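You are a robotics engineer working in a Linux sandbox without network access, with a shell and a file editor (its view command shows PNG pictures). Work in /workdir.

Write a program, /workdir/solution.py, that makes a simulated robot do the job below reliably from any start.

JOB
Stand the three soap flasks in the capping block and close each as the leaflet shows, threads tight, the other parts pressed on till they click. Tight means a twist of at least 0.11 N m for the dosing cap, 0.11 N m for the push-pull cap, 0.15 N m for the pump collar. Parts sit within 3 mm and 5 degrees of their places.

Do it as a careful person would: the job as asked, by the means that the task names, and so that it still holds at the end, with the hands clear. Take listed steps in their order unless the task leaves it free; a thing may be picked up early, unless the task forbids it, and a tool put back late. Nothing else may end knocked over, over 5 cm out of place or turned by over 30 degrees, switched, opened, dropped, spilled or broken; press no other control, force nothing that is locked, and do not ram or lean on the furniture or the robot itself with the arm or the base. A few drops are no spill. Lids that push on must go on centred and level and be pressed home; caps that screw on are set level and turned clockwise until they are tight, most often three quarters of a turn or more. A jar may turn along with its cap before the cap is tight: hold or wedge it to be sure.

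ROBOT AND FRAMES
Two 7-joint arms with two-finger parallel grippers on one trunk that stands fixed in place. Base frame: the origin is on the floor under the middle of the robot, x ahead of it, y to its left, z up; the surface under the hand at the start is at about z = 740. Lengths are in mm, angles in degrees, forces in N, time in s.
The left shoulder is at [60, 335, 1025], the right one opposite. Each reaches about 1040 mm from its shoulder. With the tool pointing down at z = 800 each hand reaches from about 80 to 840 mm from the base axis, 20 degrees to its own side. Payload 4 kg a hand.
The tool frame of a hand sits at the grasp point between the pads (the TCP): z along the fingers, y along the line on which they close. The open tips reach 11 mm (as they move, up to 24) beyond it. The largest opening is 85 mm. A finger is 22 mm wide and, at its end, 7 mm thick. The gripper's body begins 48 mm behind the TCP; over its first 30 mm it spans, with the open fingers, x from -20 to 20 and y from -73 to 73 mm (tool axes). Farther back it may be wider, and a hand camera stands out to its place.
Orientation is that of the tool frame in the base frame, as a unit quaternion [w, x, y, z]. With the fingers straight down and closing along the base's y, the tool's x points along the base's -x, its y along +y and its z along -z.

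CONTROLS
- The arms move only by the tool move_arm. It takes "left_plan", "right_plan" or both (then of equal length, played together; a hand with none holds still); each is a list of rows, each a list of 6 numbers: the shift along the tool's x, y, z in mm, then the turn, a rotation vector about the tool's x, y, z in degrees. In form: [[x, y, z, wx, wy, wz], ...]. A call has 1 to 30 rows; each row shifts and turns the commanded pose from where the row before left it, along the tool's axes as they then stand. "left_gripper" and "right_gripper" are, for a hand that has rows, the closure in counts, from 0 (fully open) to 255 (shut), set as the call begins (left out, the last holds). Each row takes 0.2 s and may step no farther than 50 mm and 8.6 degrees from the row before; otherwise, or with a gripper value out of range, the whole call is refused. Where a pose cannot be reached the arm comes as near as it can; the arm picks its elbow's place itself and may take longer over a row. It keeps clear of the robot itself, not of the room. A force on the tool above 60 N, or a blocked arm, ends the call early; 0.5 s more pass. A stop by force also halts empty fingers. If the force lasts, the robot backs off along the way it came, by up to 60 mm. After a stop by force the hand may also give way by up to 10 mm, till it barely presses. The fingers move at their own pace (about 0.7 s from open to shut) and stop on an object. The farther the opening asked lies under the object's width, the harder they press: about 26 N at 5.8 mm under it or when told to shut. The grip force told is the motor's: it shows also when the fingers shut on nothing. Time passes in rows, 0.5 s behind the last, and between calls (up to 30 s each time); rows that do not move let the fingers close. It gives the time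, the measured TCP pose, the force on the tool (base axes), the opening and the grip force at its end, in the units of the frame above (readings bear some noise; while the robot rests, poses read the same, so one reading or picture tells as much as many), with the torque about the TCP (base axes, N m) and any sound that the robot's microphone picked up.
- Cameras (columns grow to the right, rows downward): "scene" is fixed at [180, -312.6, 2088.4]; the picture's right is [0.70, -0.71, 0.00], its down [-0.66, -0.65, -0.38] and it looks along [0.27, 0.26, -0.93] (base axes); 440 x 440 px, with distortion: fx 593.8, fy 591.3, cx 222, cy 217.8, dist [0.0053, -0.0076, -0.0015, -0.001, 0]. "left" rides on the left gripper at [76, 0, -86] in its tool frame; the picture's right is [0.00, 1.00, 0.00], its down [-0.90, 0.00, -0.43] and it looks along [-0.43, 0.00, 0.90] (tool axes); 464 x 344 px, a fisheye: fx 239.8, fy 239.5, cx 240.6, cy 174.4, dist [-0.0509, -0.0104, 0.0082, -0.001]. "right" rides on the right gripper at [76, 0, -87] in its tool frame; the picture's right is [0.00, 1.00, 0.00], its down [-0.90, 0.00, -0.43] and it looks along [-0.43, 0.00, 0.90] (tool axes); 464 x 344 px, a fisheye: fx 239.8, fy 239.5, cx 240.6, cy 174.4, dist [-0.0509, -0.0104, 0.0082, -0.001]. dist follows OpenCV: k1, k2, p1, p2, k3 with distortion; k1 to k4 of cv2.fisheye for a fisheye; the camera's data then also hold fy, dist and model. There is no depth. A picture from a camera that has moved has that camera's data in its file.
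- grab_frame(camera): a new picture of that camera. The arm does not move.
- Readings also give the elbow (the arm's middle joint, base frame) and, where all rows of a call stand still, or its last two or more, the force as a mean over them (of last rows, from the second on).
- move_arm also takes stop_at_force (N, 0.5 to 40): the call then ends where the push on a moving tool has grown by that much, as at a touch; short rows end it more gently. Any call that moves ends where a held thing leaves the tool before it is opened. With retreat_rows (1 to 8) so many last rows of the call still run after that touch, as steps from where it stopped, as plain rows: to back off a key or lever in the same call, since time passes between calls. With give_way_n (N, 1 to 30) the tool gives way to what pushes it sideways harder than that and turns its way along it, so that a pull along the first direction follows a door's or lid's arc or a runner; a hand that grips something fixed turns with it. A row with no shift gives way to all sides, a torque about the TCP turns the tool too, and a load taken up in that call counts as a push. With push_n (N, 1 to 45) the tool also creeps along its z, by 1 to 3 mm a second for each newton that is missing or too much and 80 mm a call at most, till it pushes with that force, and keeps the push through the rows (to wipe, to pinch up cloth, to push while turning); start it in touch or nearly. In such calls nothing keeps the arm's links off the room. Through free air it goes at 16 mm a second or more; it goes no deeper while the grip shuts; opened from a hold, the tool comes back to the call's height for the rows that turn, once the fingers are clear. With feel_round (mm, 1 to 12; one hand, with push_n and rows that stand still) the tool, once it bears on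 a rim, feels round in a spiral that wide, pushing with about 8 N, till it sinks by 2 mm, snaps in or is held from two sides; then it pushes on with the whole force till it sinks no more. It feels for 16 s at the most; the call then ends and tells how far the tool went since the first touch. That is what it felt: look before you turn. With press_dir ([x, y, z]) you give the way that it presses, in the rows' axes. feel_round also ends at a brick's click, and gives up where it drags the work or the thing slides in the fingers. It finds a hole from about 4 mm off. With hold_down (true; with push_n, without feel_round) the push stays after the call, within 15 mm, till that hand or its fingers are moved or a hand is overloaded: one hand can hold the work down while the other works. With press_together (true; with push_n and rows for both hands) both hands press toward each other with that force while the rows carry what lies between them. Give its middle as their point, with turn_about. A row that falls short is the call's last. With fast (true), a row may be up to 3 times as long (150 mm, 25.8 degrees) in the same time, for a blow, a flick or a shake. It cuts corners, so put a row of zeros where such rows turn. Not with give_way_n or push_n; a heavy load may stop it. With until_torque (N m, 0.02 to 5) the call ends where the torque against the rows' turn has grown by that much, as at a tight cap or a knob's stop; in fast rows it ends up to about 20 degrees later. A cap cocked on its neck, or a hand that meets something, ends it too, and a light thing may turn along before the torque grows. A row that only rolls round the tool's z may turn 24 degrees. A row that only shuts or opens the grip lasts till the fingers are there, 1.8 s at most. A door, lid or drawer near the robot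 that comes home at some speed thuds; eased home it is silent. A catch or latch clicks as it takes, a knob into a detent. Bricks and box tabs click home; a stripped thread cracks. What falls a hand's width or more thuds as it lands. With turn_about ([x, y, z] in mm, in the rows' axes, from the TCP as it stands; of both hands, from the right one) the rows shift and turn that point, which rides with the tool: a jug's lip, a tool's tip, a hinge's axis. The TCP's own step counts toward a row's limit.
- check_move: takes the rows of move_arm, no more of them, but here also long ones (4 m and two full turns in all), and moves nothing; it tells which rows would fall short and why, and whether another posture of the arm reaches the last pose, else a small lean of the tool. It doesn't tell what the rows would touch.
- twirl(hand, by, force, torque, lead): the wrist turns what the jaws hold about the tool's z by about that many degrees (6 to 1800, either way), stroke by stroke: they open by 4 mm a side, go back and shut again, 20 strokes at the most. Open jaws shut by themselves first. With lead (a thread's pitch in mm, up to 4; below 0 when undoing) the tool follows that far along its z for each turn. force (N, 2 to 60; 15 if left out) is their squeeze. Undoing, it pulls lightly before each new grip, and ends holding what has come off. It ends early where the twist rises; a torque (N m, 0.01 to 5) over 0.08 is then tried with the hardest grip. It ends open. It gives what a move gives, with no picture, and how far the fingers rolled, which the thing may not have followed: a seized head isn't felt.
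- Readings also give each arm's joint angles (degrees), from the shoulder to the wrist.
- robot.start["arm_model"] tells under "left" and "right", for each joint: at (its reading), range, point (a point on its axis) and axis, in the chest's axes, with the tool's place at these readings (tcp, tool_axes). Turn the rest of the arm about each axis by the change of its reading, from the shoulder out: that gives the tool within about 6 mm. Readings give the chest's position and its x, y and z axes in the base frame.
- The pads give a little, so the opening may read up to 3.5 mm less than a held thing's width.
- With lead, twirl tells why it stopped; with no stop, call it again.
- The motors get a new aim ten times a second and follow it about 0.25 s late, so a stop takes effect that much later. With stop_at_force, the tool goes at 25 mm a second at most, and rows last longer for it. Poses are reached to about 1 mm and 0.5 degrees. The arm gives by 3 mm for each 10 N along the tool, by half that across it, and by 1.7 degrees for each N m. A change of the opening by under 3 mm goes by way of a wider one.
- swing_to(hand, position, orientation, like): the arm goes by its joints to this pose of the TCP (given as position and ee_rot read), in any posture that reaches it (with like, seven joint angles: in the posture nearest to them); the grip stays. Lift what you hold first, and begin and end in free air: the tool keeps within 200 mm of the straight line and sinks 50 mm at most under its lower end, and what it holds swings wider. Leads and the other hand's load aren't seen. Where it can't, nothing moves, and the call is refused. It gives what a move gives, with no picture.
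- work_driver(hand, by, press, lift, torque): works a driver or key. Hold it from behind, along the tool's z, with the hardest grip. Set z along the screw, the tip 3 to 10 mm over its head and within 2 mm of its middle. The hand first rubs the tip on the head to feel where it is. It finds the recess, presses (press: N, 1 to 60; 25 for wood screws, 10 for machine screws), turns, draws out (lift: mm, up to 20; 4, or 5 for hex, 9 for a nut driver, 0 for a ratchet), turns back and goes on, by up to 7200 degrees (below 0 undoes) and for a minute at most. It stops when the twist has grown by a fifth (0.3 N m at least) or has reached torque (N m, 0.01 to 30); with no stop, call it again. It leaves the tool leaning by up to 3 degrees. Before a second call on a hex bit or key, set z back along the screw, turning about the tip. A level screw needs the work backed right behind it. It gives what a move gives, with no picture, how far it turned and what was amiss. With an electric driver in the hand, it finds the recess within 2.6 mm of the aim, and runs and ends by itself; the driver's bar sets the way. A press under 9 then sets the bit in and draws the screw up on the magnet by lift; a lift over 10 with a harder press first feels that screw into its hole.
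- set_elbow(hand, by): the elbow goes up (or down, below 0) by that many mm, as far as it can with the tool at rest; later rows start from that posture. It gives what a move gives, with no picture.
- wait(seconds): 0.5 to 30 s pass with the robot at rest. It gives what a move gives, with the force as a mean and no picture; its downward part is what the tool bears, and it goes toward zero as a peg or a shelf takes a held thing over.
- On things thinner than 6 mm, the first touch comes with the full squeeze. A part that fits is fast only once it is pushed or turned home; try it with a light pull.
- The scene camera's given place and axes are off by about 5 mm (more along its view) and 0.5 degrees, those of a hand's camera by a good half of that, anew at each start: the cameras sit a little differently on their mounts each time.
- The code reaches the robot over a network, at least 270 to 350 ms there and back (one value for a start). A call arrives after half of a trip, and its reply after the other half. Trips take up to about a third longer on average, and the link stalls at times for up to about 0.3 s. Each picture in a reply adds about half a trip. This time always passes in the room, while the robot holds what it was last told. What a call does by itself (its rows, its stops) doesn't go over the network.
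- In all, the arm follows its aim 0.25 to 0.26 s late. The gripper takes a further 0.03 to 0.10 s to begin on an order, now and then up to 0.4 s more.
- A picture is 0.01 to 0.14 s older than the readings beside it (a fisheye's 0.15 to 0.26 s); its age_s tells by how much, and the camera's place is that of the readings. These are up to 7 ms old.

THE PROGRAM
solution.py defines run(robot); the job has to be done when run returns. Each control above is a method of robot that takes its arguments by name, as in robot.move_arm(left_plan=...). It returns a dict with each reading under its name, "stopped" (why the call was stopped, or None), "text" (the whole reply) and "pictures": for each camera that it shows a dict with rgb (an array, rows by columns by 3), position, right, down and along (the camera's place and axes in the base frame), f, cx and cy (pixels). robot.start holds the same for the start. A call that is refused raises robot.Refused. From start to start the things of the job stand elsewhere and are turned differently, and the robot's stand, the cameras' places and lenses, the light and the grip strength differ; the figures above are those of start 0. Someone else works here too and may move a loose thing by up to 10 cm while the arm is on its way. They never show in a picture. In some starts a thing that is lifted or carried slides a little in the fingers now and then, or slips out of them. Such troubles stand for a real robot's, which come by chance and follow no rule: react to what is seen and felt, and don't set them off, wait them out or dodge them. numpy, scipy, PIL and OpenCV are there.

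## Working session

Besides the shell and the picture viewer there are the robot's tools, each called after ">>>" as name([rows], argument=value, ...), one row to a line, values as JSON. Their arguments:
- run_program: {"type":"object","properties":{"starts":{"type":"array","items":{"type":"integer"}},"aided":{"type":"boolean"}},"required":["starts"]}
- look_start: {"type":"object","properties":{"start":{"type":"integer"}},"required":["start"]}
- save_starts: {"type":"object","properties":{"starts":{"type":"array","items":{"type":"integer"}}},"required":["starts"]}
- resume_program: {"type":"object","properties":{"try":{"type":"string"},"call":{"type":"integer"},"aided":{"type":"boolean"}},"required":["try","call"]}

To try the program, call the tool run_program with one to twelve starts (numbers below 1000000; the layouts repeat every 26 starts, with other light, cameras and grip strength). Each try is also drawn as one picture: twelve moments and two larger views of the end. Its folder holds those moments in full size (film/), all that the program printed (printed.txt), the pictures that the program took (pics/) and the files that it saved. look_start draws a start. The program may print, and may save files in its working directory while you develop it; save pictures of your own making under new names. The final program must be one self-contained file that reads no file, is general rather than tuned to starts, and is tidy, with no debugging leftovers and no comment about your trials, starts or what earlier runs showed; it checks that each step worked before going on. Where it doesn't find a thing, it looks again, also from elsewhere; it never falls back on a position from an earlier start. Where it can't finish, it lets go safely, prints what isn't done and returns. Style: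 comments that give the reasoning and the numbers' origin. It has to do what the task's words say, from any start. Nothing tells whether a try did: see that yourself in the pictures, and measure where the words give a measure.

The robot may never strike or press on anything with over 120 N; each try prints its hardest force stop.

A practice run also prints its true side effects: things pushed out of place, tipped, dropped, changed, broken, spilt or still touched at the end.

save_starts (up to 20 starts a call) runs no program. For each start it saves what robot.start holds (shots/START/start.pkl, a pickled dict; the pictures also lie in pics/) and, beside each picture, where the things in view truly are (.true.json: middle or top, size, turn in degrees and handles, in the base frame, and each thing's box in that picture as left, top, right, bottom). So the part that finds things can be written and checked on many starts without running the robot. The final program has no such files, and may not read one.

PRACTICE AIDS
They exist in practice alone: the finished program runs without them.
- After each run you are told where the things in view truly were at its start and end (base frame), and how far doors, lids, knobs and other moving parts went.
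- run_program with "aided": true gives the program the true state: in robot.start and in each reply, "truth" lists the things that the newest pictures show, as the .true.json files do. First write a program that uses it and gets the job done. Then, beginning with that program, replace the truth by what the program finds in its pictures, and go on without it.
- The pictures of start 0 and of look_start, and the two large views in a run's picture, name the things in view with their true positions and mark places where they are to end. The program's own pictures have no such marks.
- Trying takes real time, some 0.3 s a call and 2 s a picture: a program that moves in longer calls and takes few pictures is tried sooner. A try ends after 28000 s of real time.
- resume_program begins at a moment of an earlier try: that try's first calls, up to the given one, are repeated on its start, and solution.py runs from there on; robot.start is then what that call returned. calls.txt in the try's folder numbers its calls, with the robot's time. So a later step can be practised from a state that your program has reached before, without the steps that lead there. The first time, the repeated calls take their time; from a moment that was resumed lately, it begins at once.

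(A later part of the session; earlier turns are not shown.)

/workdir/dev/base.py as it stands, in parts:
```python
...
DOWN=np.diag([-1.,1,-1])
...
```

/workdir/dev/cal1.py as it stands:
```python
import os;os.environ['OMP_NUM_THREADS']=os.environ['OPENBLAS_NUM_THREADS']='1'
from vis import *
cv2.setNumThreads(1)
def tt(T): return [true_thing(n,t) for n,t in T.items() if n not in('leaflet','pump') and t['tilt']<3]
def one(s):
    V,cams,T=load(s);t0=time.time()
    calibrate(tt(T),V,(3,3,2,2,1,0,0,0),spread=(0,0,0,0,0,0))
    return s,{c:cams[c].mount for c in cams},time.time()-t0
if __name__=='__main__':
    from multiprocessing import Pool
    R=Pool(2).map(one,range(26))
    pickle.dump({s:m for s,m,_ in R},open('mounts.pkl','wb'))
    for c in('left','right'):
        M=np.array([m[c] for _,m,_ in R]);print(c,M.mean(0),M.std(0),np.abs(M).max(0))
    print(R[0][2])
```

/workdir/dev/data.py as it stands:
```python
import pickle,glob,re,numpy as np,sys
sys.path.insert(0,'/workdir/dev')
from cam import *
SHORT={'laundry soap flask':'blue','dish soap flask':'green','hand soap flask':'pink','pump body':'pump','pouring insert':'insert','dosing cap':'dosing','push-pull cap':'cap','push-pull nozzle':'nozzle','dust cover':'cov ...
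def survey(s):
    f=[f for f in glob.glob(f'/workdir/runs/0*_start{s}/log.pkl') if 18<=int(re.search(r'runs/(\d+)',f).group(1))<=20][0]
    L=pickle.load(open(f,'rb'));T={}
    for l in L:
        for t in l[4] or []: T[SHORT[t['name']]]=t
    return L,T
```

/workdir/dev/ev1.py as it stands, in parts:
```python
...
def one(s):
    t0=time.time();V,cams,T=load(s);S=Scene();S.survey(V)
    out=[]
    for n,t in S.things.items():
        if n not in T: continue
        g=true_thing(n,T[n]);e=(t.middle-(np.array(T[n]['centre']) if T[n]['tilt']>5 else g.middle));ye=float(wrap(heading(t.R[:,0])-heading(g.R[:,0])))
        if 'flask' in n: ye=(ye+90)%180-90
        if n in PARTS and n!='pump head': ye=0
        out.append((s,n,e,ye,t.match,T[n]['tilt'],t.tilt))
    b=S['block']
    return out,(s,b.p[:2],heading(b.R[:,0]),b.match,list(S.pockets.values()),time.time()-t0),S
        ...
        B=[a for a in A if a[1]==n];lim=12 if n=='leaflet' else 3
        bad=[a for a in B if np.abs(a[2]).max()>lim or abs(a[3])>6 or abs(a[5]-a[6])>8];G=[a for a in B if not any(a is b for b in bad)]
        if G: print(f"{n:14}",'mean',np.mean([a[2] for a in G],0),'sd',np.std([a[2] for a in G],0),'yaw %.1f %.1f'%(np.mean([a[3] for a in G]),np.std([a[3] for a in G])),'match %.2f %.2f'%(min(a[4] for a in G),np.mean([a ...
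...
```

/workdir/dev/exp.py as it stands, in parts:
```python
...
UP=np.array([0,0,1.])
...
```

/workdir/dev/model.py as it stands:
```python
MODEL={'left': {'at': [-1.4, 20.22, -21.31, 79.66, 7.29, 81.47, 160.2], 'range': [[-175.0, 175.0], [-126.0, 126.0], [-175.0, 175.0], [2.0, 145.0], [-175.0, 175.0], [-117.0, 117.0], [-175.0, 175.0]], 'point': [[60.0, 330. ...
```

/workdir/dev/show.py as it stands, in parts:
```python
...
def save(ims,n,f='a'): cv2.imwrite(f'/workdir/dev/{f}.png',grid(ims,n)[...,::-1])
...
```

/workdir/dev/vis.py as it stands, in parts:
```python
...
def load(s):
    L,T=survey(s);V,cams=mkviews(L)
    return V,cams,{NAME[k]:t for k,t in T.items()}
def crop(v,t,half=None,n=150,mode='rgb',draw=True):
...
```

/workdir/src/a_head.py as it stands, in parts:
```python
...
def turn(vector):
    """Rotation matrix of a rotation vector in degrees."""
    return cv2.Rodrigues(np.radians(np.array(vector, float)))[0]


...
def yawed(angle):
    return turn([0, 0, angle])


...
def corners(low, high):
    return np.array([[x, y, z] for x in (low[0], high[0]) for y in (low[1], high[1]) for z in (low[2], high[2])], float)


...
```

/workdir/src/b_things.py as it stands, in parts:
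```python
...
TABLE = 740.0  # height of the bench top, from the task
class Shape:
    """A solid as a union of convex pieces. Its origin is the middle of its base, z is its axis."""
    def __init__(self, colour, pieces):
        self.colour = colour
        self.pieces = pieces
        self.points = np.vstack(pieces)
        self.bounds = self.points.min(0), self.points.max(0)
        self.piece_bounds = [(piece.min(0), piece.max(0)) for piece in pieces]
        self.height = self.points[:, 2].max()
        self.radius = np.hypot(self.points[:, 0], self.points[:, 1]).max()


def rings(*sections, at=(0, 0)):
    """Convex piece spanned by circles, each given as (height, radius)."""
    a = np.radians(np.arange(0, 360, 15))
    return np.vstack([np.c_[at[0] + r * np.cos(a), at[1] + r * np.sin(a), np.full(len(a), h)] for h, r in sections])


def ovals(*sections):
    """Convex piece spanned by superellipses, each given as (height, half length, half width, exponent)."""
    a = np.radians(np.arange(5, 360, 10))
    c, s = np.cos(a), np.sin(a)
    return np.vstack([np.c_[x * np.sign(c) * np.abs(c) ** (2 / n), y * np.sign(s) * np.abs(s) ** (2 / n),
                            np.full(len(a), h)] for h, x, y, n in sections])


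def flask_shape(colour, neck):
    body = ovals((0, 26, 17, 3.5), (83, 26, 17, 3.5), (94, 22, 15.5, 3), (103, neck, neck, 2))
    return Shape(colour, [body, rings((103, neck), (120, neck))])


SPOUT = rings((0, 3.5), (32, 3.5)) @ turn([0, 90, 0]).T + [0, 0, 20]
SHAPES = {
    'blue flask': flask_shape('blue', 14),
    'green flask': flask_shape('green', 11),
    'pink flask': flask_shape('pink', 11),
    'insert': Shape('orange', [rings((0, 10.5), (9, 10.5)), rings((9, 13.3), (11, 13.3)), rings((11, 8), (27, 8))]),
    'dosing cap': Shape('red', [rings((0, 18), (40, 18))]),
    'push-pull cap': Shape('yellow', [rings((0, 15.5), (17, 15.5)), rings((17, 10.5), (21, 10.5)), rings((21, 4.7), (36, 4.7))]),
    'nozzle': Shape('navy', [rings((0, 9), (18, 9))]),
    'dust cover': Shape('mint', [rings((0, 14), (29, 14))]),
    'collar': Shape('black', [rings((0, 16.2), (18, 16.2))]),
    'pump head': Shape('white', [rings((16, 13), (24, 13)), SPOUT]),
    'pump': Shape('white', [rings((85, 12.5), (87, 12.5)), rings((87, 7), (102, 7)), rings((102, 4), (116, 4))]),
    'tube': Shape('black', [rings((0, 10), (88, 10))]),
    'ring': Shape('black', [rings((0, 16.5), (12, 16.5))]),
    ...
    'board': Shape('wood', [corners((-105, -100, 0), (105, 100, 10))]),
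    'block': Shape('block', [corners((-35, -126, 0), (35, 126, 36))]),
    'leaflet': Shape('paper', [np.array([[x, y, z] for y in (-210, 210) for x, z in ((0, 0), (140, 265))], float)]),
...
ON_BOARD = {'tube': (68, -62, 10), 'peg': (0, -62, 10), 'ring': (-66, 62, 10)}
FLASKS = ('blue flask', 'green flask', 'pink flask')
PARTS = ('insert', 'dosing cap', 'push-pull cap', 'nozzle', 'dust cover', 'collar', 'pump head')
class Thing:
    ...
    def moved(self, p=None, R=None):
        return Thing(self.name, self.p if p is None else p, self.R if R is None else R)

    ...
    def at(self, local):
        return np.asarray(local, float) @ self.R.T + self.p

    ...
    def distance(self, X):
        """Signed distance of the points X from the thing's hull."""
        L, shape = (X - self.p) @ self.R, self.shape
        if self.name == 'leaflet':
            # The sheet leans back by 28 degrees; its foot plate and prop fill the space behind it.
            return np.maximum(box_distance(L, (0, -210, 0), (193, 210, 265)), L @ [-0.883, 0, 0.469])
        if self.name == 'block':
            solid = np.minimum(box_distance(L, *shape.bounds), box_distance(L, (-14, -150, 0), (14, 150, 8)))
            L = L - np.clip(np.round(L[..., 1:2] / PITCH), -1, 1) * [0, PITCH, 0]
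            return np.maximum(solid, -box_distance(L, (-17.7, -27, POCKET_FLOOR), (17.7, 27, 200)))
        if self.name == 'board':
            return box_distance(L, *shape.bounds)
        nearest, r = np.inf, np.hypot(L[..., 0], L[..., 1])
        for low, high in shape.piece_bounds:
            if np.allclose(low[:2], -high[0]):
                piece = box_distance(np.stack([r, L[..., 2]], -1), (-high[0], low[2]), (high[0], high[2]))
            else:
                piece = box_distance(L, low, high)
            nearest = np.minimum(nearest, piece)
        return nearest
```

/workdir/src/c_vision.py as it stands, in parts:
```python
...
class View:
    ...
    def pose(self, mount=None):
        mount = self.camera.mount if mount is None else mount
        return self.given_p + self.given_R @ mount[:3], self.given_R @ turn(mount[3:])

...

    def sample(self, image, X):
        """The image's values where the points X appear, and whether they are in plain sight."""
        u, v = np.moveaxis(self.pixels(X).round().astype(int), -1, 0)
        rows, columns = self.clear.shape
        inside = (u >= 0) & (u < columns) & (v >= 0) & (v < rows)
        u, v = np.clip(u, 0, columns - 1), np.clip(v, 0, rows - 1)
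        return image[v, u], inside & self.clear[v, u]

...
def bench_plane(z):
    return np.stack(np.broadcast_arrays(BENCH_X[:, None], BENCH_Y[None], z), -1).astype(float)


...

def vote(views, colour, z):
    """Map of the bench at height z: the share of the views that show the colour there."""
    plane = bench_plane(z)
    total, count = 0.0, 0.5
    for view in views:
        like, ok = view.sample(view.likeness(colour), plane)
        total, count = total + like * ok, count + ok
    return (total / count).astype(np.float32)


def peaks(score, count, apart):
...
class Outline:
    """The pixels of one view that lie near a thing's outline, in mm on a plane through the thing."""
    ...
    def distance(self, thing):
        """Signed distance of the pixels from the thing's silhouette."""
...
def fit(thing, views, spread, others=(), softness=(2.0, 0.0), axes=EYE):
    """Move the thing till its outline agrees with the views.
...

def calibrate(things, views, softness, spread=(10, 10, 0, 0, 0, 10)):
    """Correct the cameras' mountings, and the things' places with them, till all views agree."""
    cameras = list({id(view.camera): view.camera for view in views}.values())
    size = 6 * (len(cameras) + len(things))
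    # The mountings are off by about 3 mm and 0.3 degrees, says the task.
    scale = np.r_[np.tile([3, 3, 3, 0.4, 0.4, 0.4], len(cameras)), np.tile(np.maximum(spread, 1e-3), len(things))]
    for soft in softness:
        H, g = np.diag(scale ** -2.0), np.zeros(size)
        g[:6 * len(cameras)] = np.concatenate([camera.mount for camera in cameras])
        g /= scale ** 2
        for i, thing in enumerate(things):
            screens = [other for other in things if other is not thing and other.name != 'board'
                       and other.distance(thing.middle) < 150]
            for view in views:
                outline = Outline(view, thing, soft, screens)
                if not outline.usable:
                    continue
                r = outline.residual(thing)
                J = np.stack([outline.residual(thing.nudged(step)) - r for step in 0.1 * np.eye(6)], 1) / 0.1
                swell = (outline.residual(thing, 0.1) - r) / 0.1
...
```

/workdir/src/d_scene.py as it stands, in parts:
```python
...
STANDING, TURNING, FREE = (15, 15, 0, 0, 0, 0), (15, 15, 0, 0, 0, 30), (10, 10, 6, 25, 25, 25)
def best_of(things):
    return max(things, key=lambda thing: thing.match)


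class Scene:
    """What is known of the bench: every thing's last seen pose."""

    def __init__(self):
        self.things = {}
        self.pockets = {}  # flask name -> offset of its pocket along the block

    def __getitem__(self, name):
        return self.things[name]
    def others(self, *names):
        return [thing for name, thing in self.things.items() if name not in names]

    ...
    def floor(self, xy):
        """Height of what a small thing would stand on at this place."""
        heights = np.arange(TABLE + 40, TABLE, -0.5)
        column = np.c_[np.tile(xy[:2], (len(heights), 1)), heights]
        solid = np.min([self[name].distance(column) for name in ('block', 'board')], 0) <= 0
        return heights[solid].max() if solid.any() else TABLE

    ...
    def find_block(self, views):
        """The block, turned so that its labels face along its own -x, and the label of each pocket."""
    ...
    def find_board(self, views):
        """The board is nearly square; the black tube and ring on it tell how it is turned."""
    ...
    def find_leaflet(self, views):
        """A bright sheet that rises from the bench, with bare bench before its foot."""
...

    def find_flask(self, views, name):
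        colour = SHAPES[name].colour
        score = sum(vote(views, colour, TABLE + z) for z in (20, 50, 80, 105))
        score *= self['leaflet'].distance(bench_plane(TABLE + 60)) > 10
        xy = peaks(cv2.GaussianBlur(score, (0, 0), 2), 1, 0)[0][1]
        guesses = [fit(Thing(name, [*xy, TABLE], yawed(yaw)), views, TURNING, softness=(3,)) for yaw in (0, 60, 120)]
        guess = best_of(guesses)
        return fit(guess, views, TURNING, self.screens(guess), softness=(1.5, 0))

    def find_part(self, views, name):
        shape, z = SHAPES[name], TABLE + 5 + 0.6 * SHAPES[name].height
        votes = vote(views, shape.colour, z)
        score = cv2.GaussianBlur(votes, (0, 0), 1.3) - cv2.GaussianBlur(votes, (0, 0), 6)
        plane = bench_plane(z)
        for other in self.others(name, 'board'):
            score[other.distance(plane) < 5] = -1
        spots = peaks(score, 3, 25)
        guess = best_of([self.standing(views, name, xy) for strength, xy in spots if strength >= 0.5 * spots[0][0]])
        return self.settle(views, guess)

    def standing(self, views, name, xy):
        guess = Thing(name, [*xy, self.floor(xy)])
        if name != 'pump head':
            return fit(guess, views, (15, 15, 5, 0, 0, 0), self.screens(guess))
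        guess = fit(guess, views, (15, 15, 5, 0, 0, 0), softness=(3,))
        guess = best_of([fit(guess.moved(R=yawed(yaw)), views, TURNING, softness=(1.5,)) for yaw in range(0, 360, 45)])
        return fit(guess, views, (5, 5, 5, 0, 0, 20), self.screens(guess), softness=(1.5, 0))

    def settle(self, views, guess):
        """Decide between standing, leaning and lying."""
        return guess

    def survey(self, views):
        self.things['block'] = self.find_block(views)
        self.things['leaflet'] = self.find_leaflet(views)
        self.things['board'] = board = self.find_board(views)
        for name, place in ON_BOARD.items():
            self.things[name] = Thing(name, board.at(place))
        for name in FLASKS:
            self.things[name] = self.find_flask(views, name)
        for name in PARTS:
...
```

```bash
cd /workdir && python - <<'EOF'
s=open('src/b_things.py').read()
a=s.index("def flask_shape");b=s.index("    'pump': Shape")
s=s[:a]+'''def flask_shape(colour, neck):
    body = ovals((0, 26, 16.3, 4.2), (85, 26, 16.8, 4.2), (94, 22.8, 16.8, 3), (103, neck, neck, 2))
    return Shape(colour, [body, rings((103, neck), (120, neck))])


SPOUT = rings((0, 3), (31.5, 3)) @ turn([0, 90, 0]).T + [0, 0, 19.5]
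SHAPES = {
    'blue flask': flask_shape('blue', 14.5),
    'green flask': flask_shape('green', 11),
    'pink flask': flask_shape('pink', 11.7),
    'insert': Shape('orange', [rings((0, 10.3), (9, 10.3)), rings((9, 13), (11, 13)), rings((11, 8), (27, 7))]),
    'dosing cap': Shape('red', [rings((0, 17.5), (38, 18), (40, 16))]),
    'push-pull cap': Shape('yellow', [rings((0, 15.3), (16.5, 15.3)), rings((16, 10.5), (21, 10.5)),
                                      rings((21, 4.3), (36, 4.3))]),
    'nozzle': Shape('navy', [rings((0, 8.6), (16.5, 9.2), (18, 7.8))]),
    'dust cover': Shape('mint', [rings((0, 13), (27, 13.8), (29, 12))]),
    'collar': Shape('black', [rings((0, 16.5), (16.5, 16.5), (18, 15))]),
    'pump head': Shape('white', [rings((17.5, 12.5), (24, 12.5)), SPOUT]),
'''+s[b:]
s=s.replace("corners((-35, -126, 0), (35, 126, 36))","corners((-35.7, -126.5, 0), (35.7, 126.5, 36))")
open('src/b_things.py','w').write(s)
EOF
cd dev && python - <<'EOF'
from vis import *
M=pickle.load(open('mounts.pkl','rb'))
ims=[]
for s,n in ((1,'dust cover'),(3,'dosing cap'),(23,'dosing cap'),(10,'insert'),(17,'nozzle'),(17,'collar'),(9,'nozzle')):
    V,cams,T=load(s);print(s,T[n])
    for c in cams: cams[c].mount=M[s][c]
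    t=Thing(n,np.array(T[n]['centre'])-UP*SHAPES[n].height/2);O=[Outline(v,t,0) for v in V];O=sorted([o for o in O if o.usable],key=lambda o:o.range)
    row=[crop(o.view,t,n=130,draw=False,half=SHAPES[n].height*.6+10) for o in O[:6]]
    ims+=row+[row[0]*0]*(6-len(row))
show.save(ims[:24],6,'a');show.save(ims,12,'a')
EOF
```

```text
1 {'name': 'dust cover', 'centre': [780.0, -329.0, 754.0], 'size': [28.0, 28.0, 29.0], 'yaw': 174.0, 'tilt': 90, 'foot_top_z': [737.0, 770.0]}
3 {'name': 'dosing cap', 'centre': [836.0, -314.0, 757.0], 'size': [36.0, 36.0, 40.0], 'yaw': 83.0, 'tilt': 90, 'foot_top_z': [737.0, 778.0]}
23 {'name': 'dosing cap', 'centre': [744.0, -175.0, 757.0], 'size': [36.0, 36.0, 40.0], 'yaw': 158.0, 'tilt': 90, 'foot_top_z': [737.0, 778.0]}
10 {'name': 'pouring insert', 'centre': [507.0, -175.0, 751.0], 'size': [27.0, 26.0, 27.0], 'yaw': 143.0, 'tilt': 108, 'foot_top_z': [731.0, 771.0]}
17 {'name': 'push-pull nozzle', 'centre': [529.0, -475.0, 748.0], 'size': [18.0, 18.0, 18.0], 'yaw': -66.0, 'tilt': 89, 'foot_top_z': [736.0, 760.0]}
17 {'name': 'pump collar', 'centre': [748.0, -356.0, 754.0], 'size': [33.0, 32.0, 18.0], 'yaw': -69.0, 'tilt': 22, 'foot_top_z': [740.0, 769.0]}
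9 {'name': 'push-pull nozzle', 'centre': [615.0, 40.0, 757.0], 'size': [18.0, 18.0, 18.0], 'yaw': -147.0, 'tilt': 0, 'foot_top_z': [748.0, 766.0]}
```

View /workdir/dev/a.png

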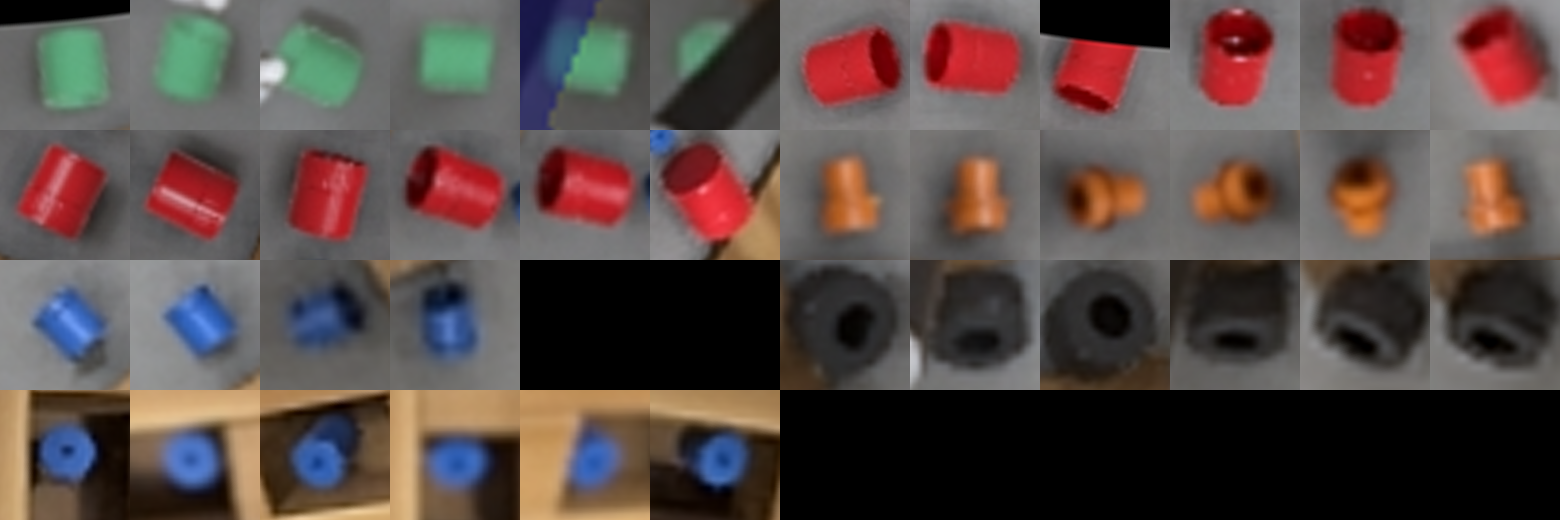

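```bash
cd /workdir && python - <<'EOF'
s=open('src/d_scene.py').read()
a=s.index("    def find_flask")
s=s[:a]+'''    def find_flask(self, views, name):
        colour = SHAPES[name].colour
        score = sum(vote(views, colour, TABLE + z) for z in (20, 50, 80, 105))
        score *= self['leaflet'].distance(bench_plane(TABLE + 60)) > 10
        guess = Thing(name, [*peaks(cv2.GaussianBlur(score, (0, 0), 2), 1, 0)[0][1], TABLE])
        views, screens = nearest(views, guess), self.screens(guess)
        guess = best_of([fit(guess.moved(R=yawed(yaw)), views, TURNING, screens, (3,)) for yaw in (0, 60, 120)])
        return fit(guess, views, TURNING, screens, (1.5, 0))

    def spot_part(self, views, name):
        """The likeliest place of a small part, taken as standing."""
        shape, z = SHAPES[name], TABLE + 5 + 0.6 * SHAPES[name].height
        votes, plane = vote(views, shape.colour, z, self['leaflet']), bench_plane(z)
        score = cv2.GaussianBlur(votes, (0, 0), 1.3) - cv2.GaussianBlur(votes, (0, 0), 6)
        for other in self.others(name, 'board'):
            # The board's black ring and tube look like the collar, so they get a wide berth.
            score[other.distance(plane - UP * 10 * (other.name == 'ring')) < (10 if other.shape.colour == shape.colour else 4)] = -1
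        spots = peaks(score, 3, 25)
        return best_of([self.standing(views, Thing(name, [*xy, self.floor(xy)]))
                        for strength, xy in spots if strength >= 0.4 * spots[0][0]] or [Thing(name, [*spots[0][1], TABLE])])

    def standing(self, views, guess):
        views, screens = nearest(views, guess), self.screens(guess)
        guess = fit(guess, views, STANDING, screens, (3, 1.5))
        guess.p[2] = self.floor(guess.p) + (0 if guess.tilt < 90 else guess.shape.height)
        if guess.name == 'pump head':
            guess = best_of([fit(guess.moved(R=yawed(yaw)), views, TURNING, screens, (1.5,)) for yaw in range(0, 360, 45)])
        return fit(guess, views, TURNING, screens, (0,))

    def settle(self, views, upright):
        """Decide whether a part stands, leans, lies or stands on its head."""
        views, screens, shape = nearest(views, upright), self.screens(upright), upright.shape
        middle = np.r_[upright.middle[:2], upright.p[2] + 0.85 * shape.girth]
        ends_alike = upright.name in CUPS
        attitudes = [yawed(yaw) @ turn([0, 90, 0]) for yaw in range(0, 180 if ends_alike else 360, 60)]
        if upright.name == 'pump head':
            attitudes = [R @ yawed(spout) for R in attitudes for spout in (-80, 80)]
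        if not ends_alike:
            attitudes.append(DOWN)
        guesses = [upright] + [upright.moved(middle - R[:, 2] * shape.height / 2, R) for R in attitudes]
        loose = fit(best_of([fit(guess, views, FREE, screens, (1.5,)) for guess in guesses]), views, FREE, screens, (0,))
        self.debug = upright, loose
        if loose.tilt > 10 and loose.match > upright.match + 0.03:
            upright = loose
        return self.open_end_down(views, upright) if ends_alike else upright

    def open_end_down(self, views, cup):
        return cup

    def survey(self, views):
        self.things['block'] = self.find_block(views)
        self.things['leaflet'] = self.find_leaflet(views)
        self.set_board(self.find_board(views))
        for name in FLASKS:
            self.things[name] = self.find_flask(views, name)
        for name in PARTS:
            self.things[name] = self.spot_part(views, name)
        marks = [thing for thing in self.others('leaflet', *ON_BOARD) if thing.match > 0.2]
        calibrate(marks, views, (2.5, 1.5, 0), self.others())
        self.set_board(self['board'])
        for name in PARTS:
            self.things[name] = self.settle(views, self.spot_part(views, name))
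        marks = [thing for thing in self.others('leaflet', *ON_BOARD) if thing.tilt < 1]
        calibrate(marks, views, (0, 0), self.others())
        self.set_board(self['board'])

    def set_board(self, board):
        self.things['board'] = board
        for name, place in ON_BOARD.items():
            self.things[name] = Thing(name, board.at(place))

'''
s=s.replace("class Scene:",'''def nearest(views, thing, count=6):
    """The closest of the views that have the thing in sight."""
    seeing = [view for view in views if view.sample(view.clear, thing.middle)[1]]
    return sorted(seeing, key=lambda view: np.linalg.norm(view.given_p - thing.middle))[:count]


class Scene:''')
open('src/d_scene.py','w').write(s)
s=open('src/c_vision.py').read()
s=s.replace("def calibrate(things, views, softness, spread","def calibrate(things, views, softness, others=(), spread").replace("screens = [other for other in things if","screens = [other for other in others if")
s=s.replace('''def vote(views, colour, z):''','''def vote(views, colour, z, leaflet=None):''').replace('''        total, count = total + like''','''        if leaflet is not None:
            ok &= ~view.sample(view.covered_by(leaflet), plane)[0]
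        total, count = total + like''')
s=s.replace('''    def sample(self, image, X):''','''    def covered_by(self, leaflet):
        """The pixels that show the leaflet, whose drawings have the parts' own colours."""
        if 'leaflet' not in self.maps:
            eye, R = self.pose()
            eye, rays = (eye - leaflet.p) @ leaflet.R, self.camera.rays @ (R.T @ leaflet.R)
            reach = -(eye @ SHEET) / np.minimum(rays @ SHEET, -1e-6)
            hit = eye + rays * reach[..., None]
            self.maps['leaflet'] = (np.abs(hit[..., 1]) < 212) & (hit[..., 2] > 0) & (hit[..., 2] < 268)
        return self.maps['leaflet']

    def sample(self, image, X):''')
open('src/c_vision.py','w').write(s)
s=open('src/b_things.py').read()
s=s.replace("L @ [-0.883, 0, 0.469]","L @ SHEET").replace("            # The sheet leans back by 28 degrees; its foot plate and prop","            # Its foot plate and prop").replace("FLASKS = (","SHEET = np.array([-0.883, 0, 0.469])  # the leaflet's normal: it leans back by 28 degrees\nCUPS = ('dosing cap', 'nozzle', 'dust cover', 'collar')  # their outline is the same either way up\nFLASKS = (")
s=s.replace("        self.radius = np.hypot(self.points[:, 0], self.points[:, 1]).max()\n","        self.radius = np.hypot(self.points[:, 0], self.points[:, 1]).max()\n        self.girth = self.points[:, 1].max()  # the radius, leaving out a spout\n")
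open('src/b_things.py','w').write(s)
s=open('dev/ev1.py').read()
s=s.replace("S=Scene();S.survey(V)","S=Scene();dbg=[];f=S.settle\n    def g(*a):\n        r=f(*a);u,l=S.debug;dbg.append((s,r.name,T[r.name]['tilt'],u.match,l.match,l.tilt));return r\n    S.settle=g;S.survey(V);del S.settle;S.dbg=dbg;S.mounts={c:cams[c].mount for c in cams}")
s=s.replace("abs(a[5]-a[6])>8]","min(abs(a[5]-a[6]),abs(180-a[5]-a[6]) if n in CUPS else 99)>8]").replace("else 3\n","else 2.5\n").replace("bad[:7]","bad[:4]")
s+='''    D=[d for r in R for d in r[2].dbg]
    for d in D:
        if d[2]>3 or (d[4]-d[3]>.02 and d[5]>8): print('   tilt?',d[0],d[1],d[2],'%.2f %.2f %.0f'%d[3:])
    M=pickle.load(open('mounts.pkl','rb'));X=np.array([0,0,170.])
    for c in('left','right'):
        d=np.array([r[2].mounts[c]-M[r[1][0]][c] for r in R]);e=d[:,:3]+np.cross(np.radians(d[:,3:]),X)
        print(c,'cal err mean',e.mean(0),'sd',e.std(0),'max',np.abs(e).max(0))
'''
open('dev/ev1.py','w').write(s)
EOF
cd dev && sed -i 's/calibrate(tt(T),V,(3,3,2,2,1,0,0,0),spread/calibrate(tt(T),V,(3,2,1,0,0,0),tt(T)+[true_thing("leaflet",T["leaflet"])],spread/; s/(3,2,1,0,0,0),tt(T)+/(3,2,1,0,0,0),[]+/' cal1.py && time python cal1.py && time python ev1.py
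```

```text
left [ 0.7  -0.52  0.47 -0.06 -0.03 -0.09] [1.84 2.   4.11 0.21 0.16 0.2 ] [ 4.35  4.3  10.58  0.59  0.38  0.55]
right [ 1.14 -0.6   1.89 -0.14  0.01  0.03] [2.1  1.81 4.09 0.22 0.18 0.15] [ 5.02  4.55 10.71  0.55  0.44  0.37]
5.056732892990112
Still running in the background as job /tmp/bash_jobs.1000/92c1c5605cd6 (pid 3097).
real	1m6.957s
user	1m57.976s
sys	0m1.831s
```

```bash
cd /workdir && tail -n +4 /tmp/bash_jobs.1000/92c1c5605cd6/stdout; python -c "
exec(open('dev/model.py').read());print(MODEL['left']['range'])"
```

```text
0:611.7,100.3,-0.1,m0.79 1:660.8,100.7,-0.2,m0.77 2:610.6,-0.2,-0.1,m0.68 3:661.4,0.2,-0.4,m0.78 4:710.7,-0.6,-0.2,m0.72 5:660.3,49.5,-0.3,m0.76 6:660.7,100.6,-0.0,m0.60 7:661.9,-0.5,-0.3,m0.80 8:660.4,100.5,-0.1,m0.65 9:610.9,49.5,-0.1,m0.65 10:660.7,50.7,-0.2,m0.74 11:610.6,-0.6,-0.2,m0.72 12:661.2,50.2,-0.1,m0.69 13:661.2,100.5,-0.2,m0.61 14:611.2,99.2,-0.1,m0.65 15:611.3,99.8,-0.1,m0.76 16:611.6,100.0,-0.2,m0.77 17:661.1,0.7,-0.4,m0.59 18:660.4,49.7,-0.3,m0.70 19:661.7,50.6,-0.2,m0.68 20:611.1,0.2,-0.2,m0.63 21:660.9,0.6,-0.2,m0.81 22:610.6,99.3,-0.1,m0.77 23:661.4,0.5,-0.3,m0.83 24:661.2,49.6,-0.3,m0.73 25:661.1,99.3,-0.1,m0.71 time 38.46428793210249
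leaflet        mean [ 6.55 -1.2   0.  ] sd [2.62 2.68 0.  ] yaw 0.2 1.1 match 0.30 0.47
    BAD leaflet 1 [127. 288.   0.] -19 m0.12 tilt 0 0
    BAD leaflet 8 [ 81. 326.   0.] -45 m0.23 tilt 0 0
    BAD leaflet 9 [159. 417.   0.] -33 m0.26 tilt 0 0
    BAD leaflet 15 [17.  4.  0.] -2 m0.43 tilt 0 0
board          mean [ 0.1  -0.06 -0.  ] sd [0.49 0.59 0.  ] yaw -0.1 0.2 match 0.42 0.62
blue flask     mean [-0.46  0.45  0.  ] sd [0.67 0.58 0.  ] yaw -0.0 1.3 match 0.34 0.54
green flask    mean [-0.54  0.45  0.  ] sd [0.64 0.56 0.  ] yaw 0.3 1.7 match 0.30 0.45
pink flask     mean [-0.41  0.31  0.  ] sd [0.73 0.55 0.  ] yaw 0.2 1.3 match 0.39 0.55
insert         mean [ 0.1  0.1 -0. ] sd [0.76 0.48 0.  ] yaw 0.0 0.0 match 0.61 0.84
    BAD insert 10 [-1.  0. -2.] 0 m0.80 tilt 108 97
dosing cap     mean [ 0.04  0.06 -0.06] sd [0.6  0.69 0.23] yaw 0.0 0.0 match 0.59 0.88
push-pull cap  mean [-0.09 -0.   -0.13] sd [0.53 0.51 0.22] yaw 0.0 0.0 match 0.66 0.86
    BAD push-pull cap 6 [  8.  -0. -11.] 0 m0.91 tilt 0 108
    BAD push-pull cap 9 [ -2.  -1. -16.] 0 m0.87 tilt 0 174
    BAD push-pull cap 14 [ -1.   2. -15.] 0 m0.84 tilt 14 175
nozzle         mean [-0.08  0.09  0.  ] sd [0.47 0.71 0.  ] yaw 0.0 0.0 match 0.84 0.92
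    BAD nozzle 9 [-2. -1.  3.] 0 m0.86 tilt 0 11
    BAD nozzle 13 [  6.  -3. -10.] 0 m0.45 tilt 0 0
    BAD nozzle 14 [ -5.  -1. -10.] 0 m0.47 tilt 0 0
    BAD nozzle 17 [-0.  1.  1.] 0 m0.95 tilt 89 103
dust cover     mean [-0.46  0.46 -0.04] sd [0.56 0.58 0.21] yaw 0.0 0.0 match 0.38 0.65
    BAD dust cover 6 [-1.  3.  5.] 0 m0.64 tilt 0 25
    BAD dust cover 12 [-1.  3.  6.] 0 m0.54 tilt 0 33
    BAD dust cover 21 [-0.  1.  2.] 0 m0.38 tilt 0 118
collar         mean [ 0.63  0.06 -0.  ] sd [1.   0.93 0.  ] yaw 0.0 0.0 match 0.60 0.80
    BAD collar 6 [ 2.  0. -4.] 0 m0.68 tilt 0 12
    BAD collar 9 [ 2. -1. -4.] 0 m0.63 tilt 0 25
    BAD collar 13 [ 4.  0. -4.] 0 m0.59 tilt 0 27
    BAD collar 17 [ 1. -2. -5.] 0 m0.64 tilt 22 0
pump head      mean [-0.68  0.36 -0.12] sd [0.56 0.56 0.22] yaw -0.2 0.8 match 0.84 0.91
    BAD pump head 3 [ 0. -1.  0.] 1 m0.83 tilt 0 12
    BAD pump head 22 [-1. -2.  1.] 0 m0.83 tilt 0 11
   tilt? 1 dust cover 90 0.58 0.88 82
   tilt? 2 dust cover 0 0.52 0.55 25
   tilt? 3 dosing cap 90 0.65 0.96 93
   tilt? 3 pump head 0 0.79 0.83 12
   tilt? 6 push-pull cap 0 0.77 0.91 108
   tilt? 6 dust cover 0 0.58 0.64 25
   tilt? 6 collar 0 0.64 0.68 12
   tilt? 8 pump head 0 0.91 0.95 9
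   tilt? 9 push-pull cap 0 0.83 0.87 174
   tilt? 9 nozzle 0 0.77 0.86 11
   tilt? 9 collar 0 0.57 0.63 25
   tilt? 10 insert 108 0.63 0.80 97
   tilt? 10 dust cover 0 0.77 0.79 10
   tilt? 12 dust cover 0 0.47 0.54 33
   tilt? 13 nozzle 0 0.45 0.64 8
   tilt? 13 collar 0 0.55 0.59 27
   tilt? 13 pump head 0 0.92 0.95 14
   tilt? 14 push-pull cap 14 0.78 0.84 175
   tilt? 17 nozzle 89 0.78 0.95 103
   tilt? 17 collar 22 0.64 0.66 70
   tilt? 18 dosing cap 90 0.69 0.95 88
   tilt? 18 collar 0 0.55 0.62 92
   tilt? 19 pump head 0 0.91 0.93 9
   tilt? 21 dust cover 0 0.33 0.38 118
   tilt? 22 collar 0 0.39 0.43 90
   tilt? 22 pump head 0 0.80 0.83 11
   tilt? 23 dosing cap 90 0.44 0.94 92
   tilt? 23 push-pull cap 0 0.78 0.80 169
   tilt? 24 collar 0 0.45 0.52 90
   tilt? 25 collar 0 0.50 0.58 33
   tilt? 25 pump head 0 0.92 0.95 9
left cal err mean [ 0.07 -0.15 -0.08] sd [0.22 0.29 0.53] max [0.51 0.8  0.99]
right cal err mean [-0.06 -0.08  0.09] sd [0.38 0.39 0.52] max [0.69 0.78 1.07]
[[-175.0, 175.0], [-126.0, 126.0], [-175.0, 175.0], [2.0, 145.0], [-175.0, 175.0], [-117.0, 117.0], [-175.0, 175.0]]
```

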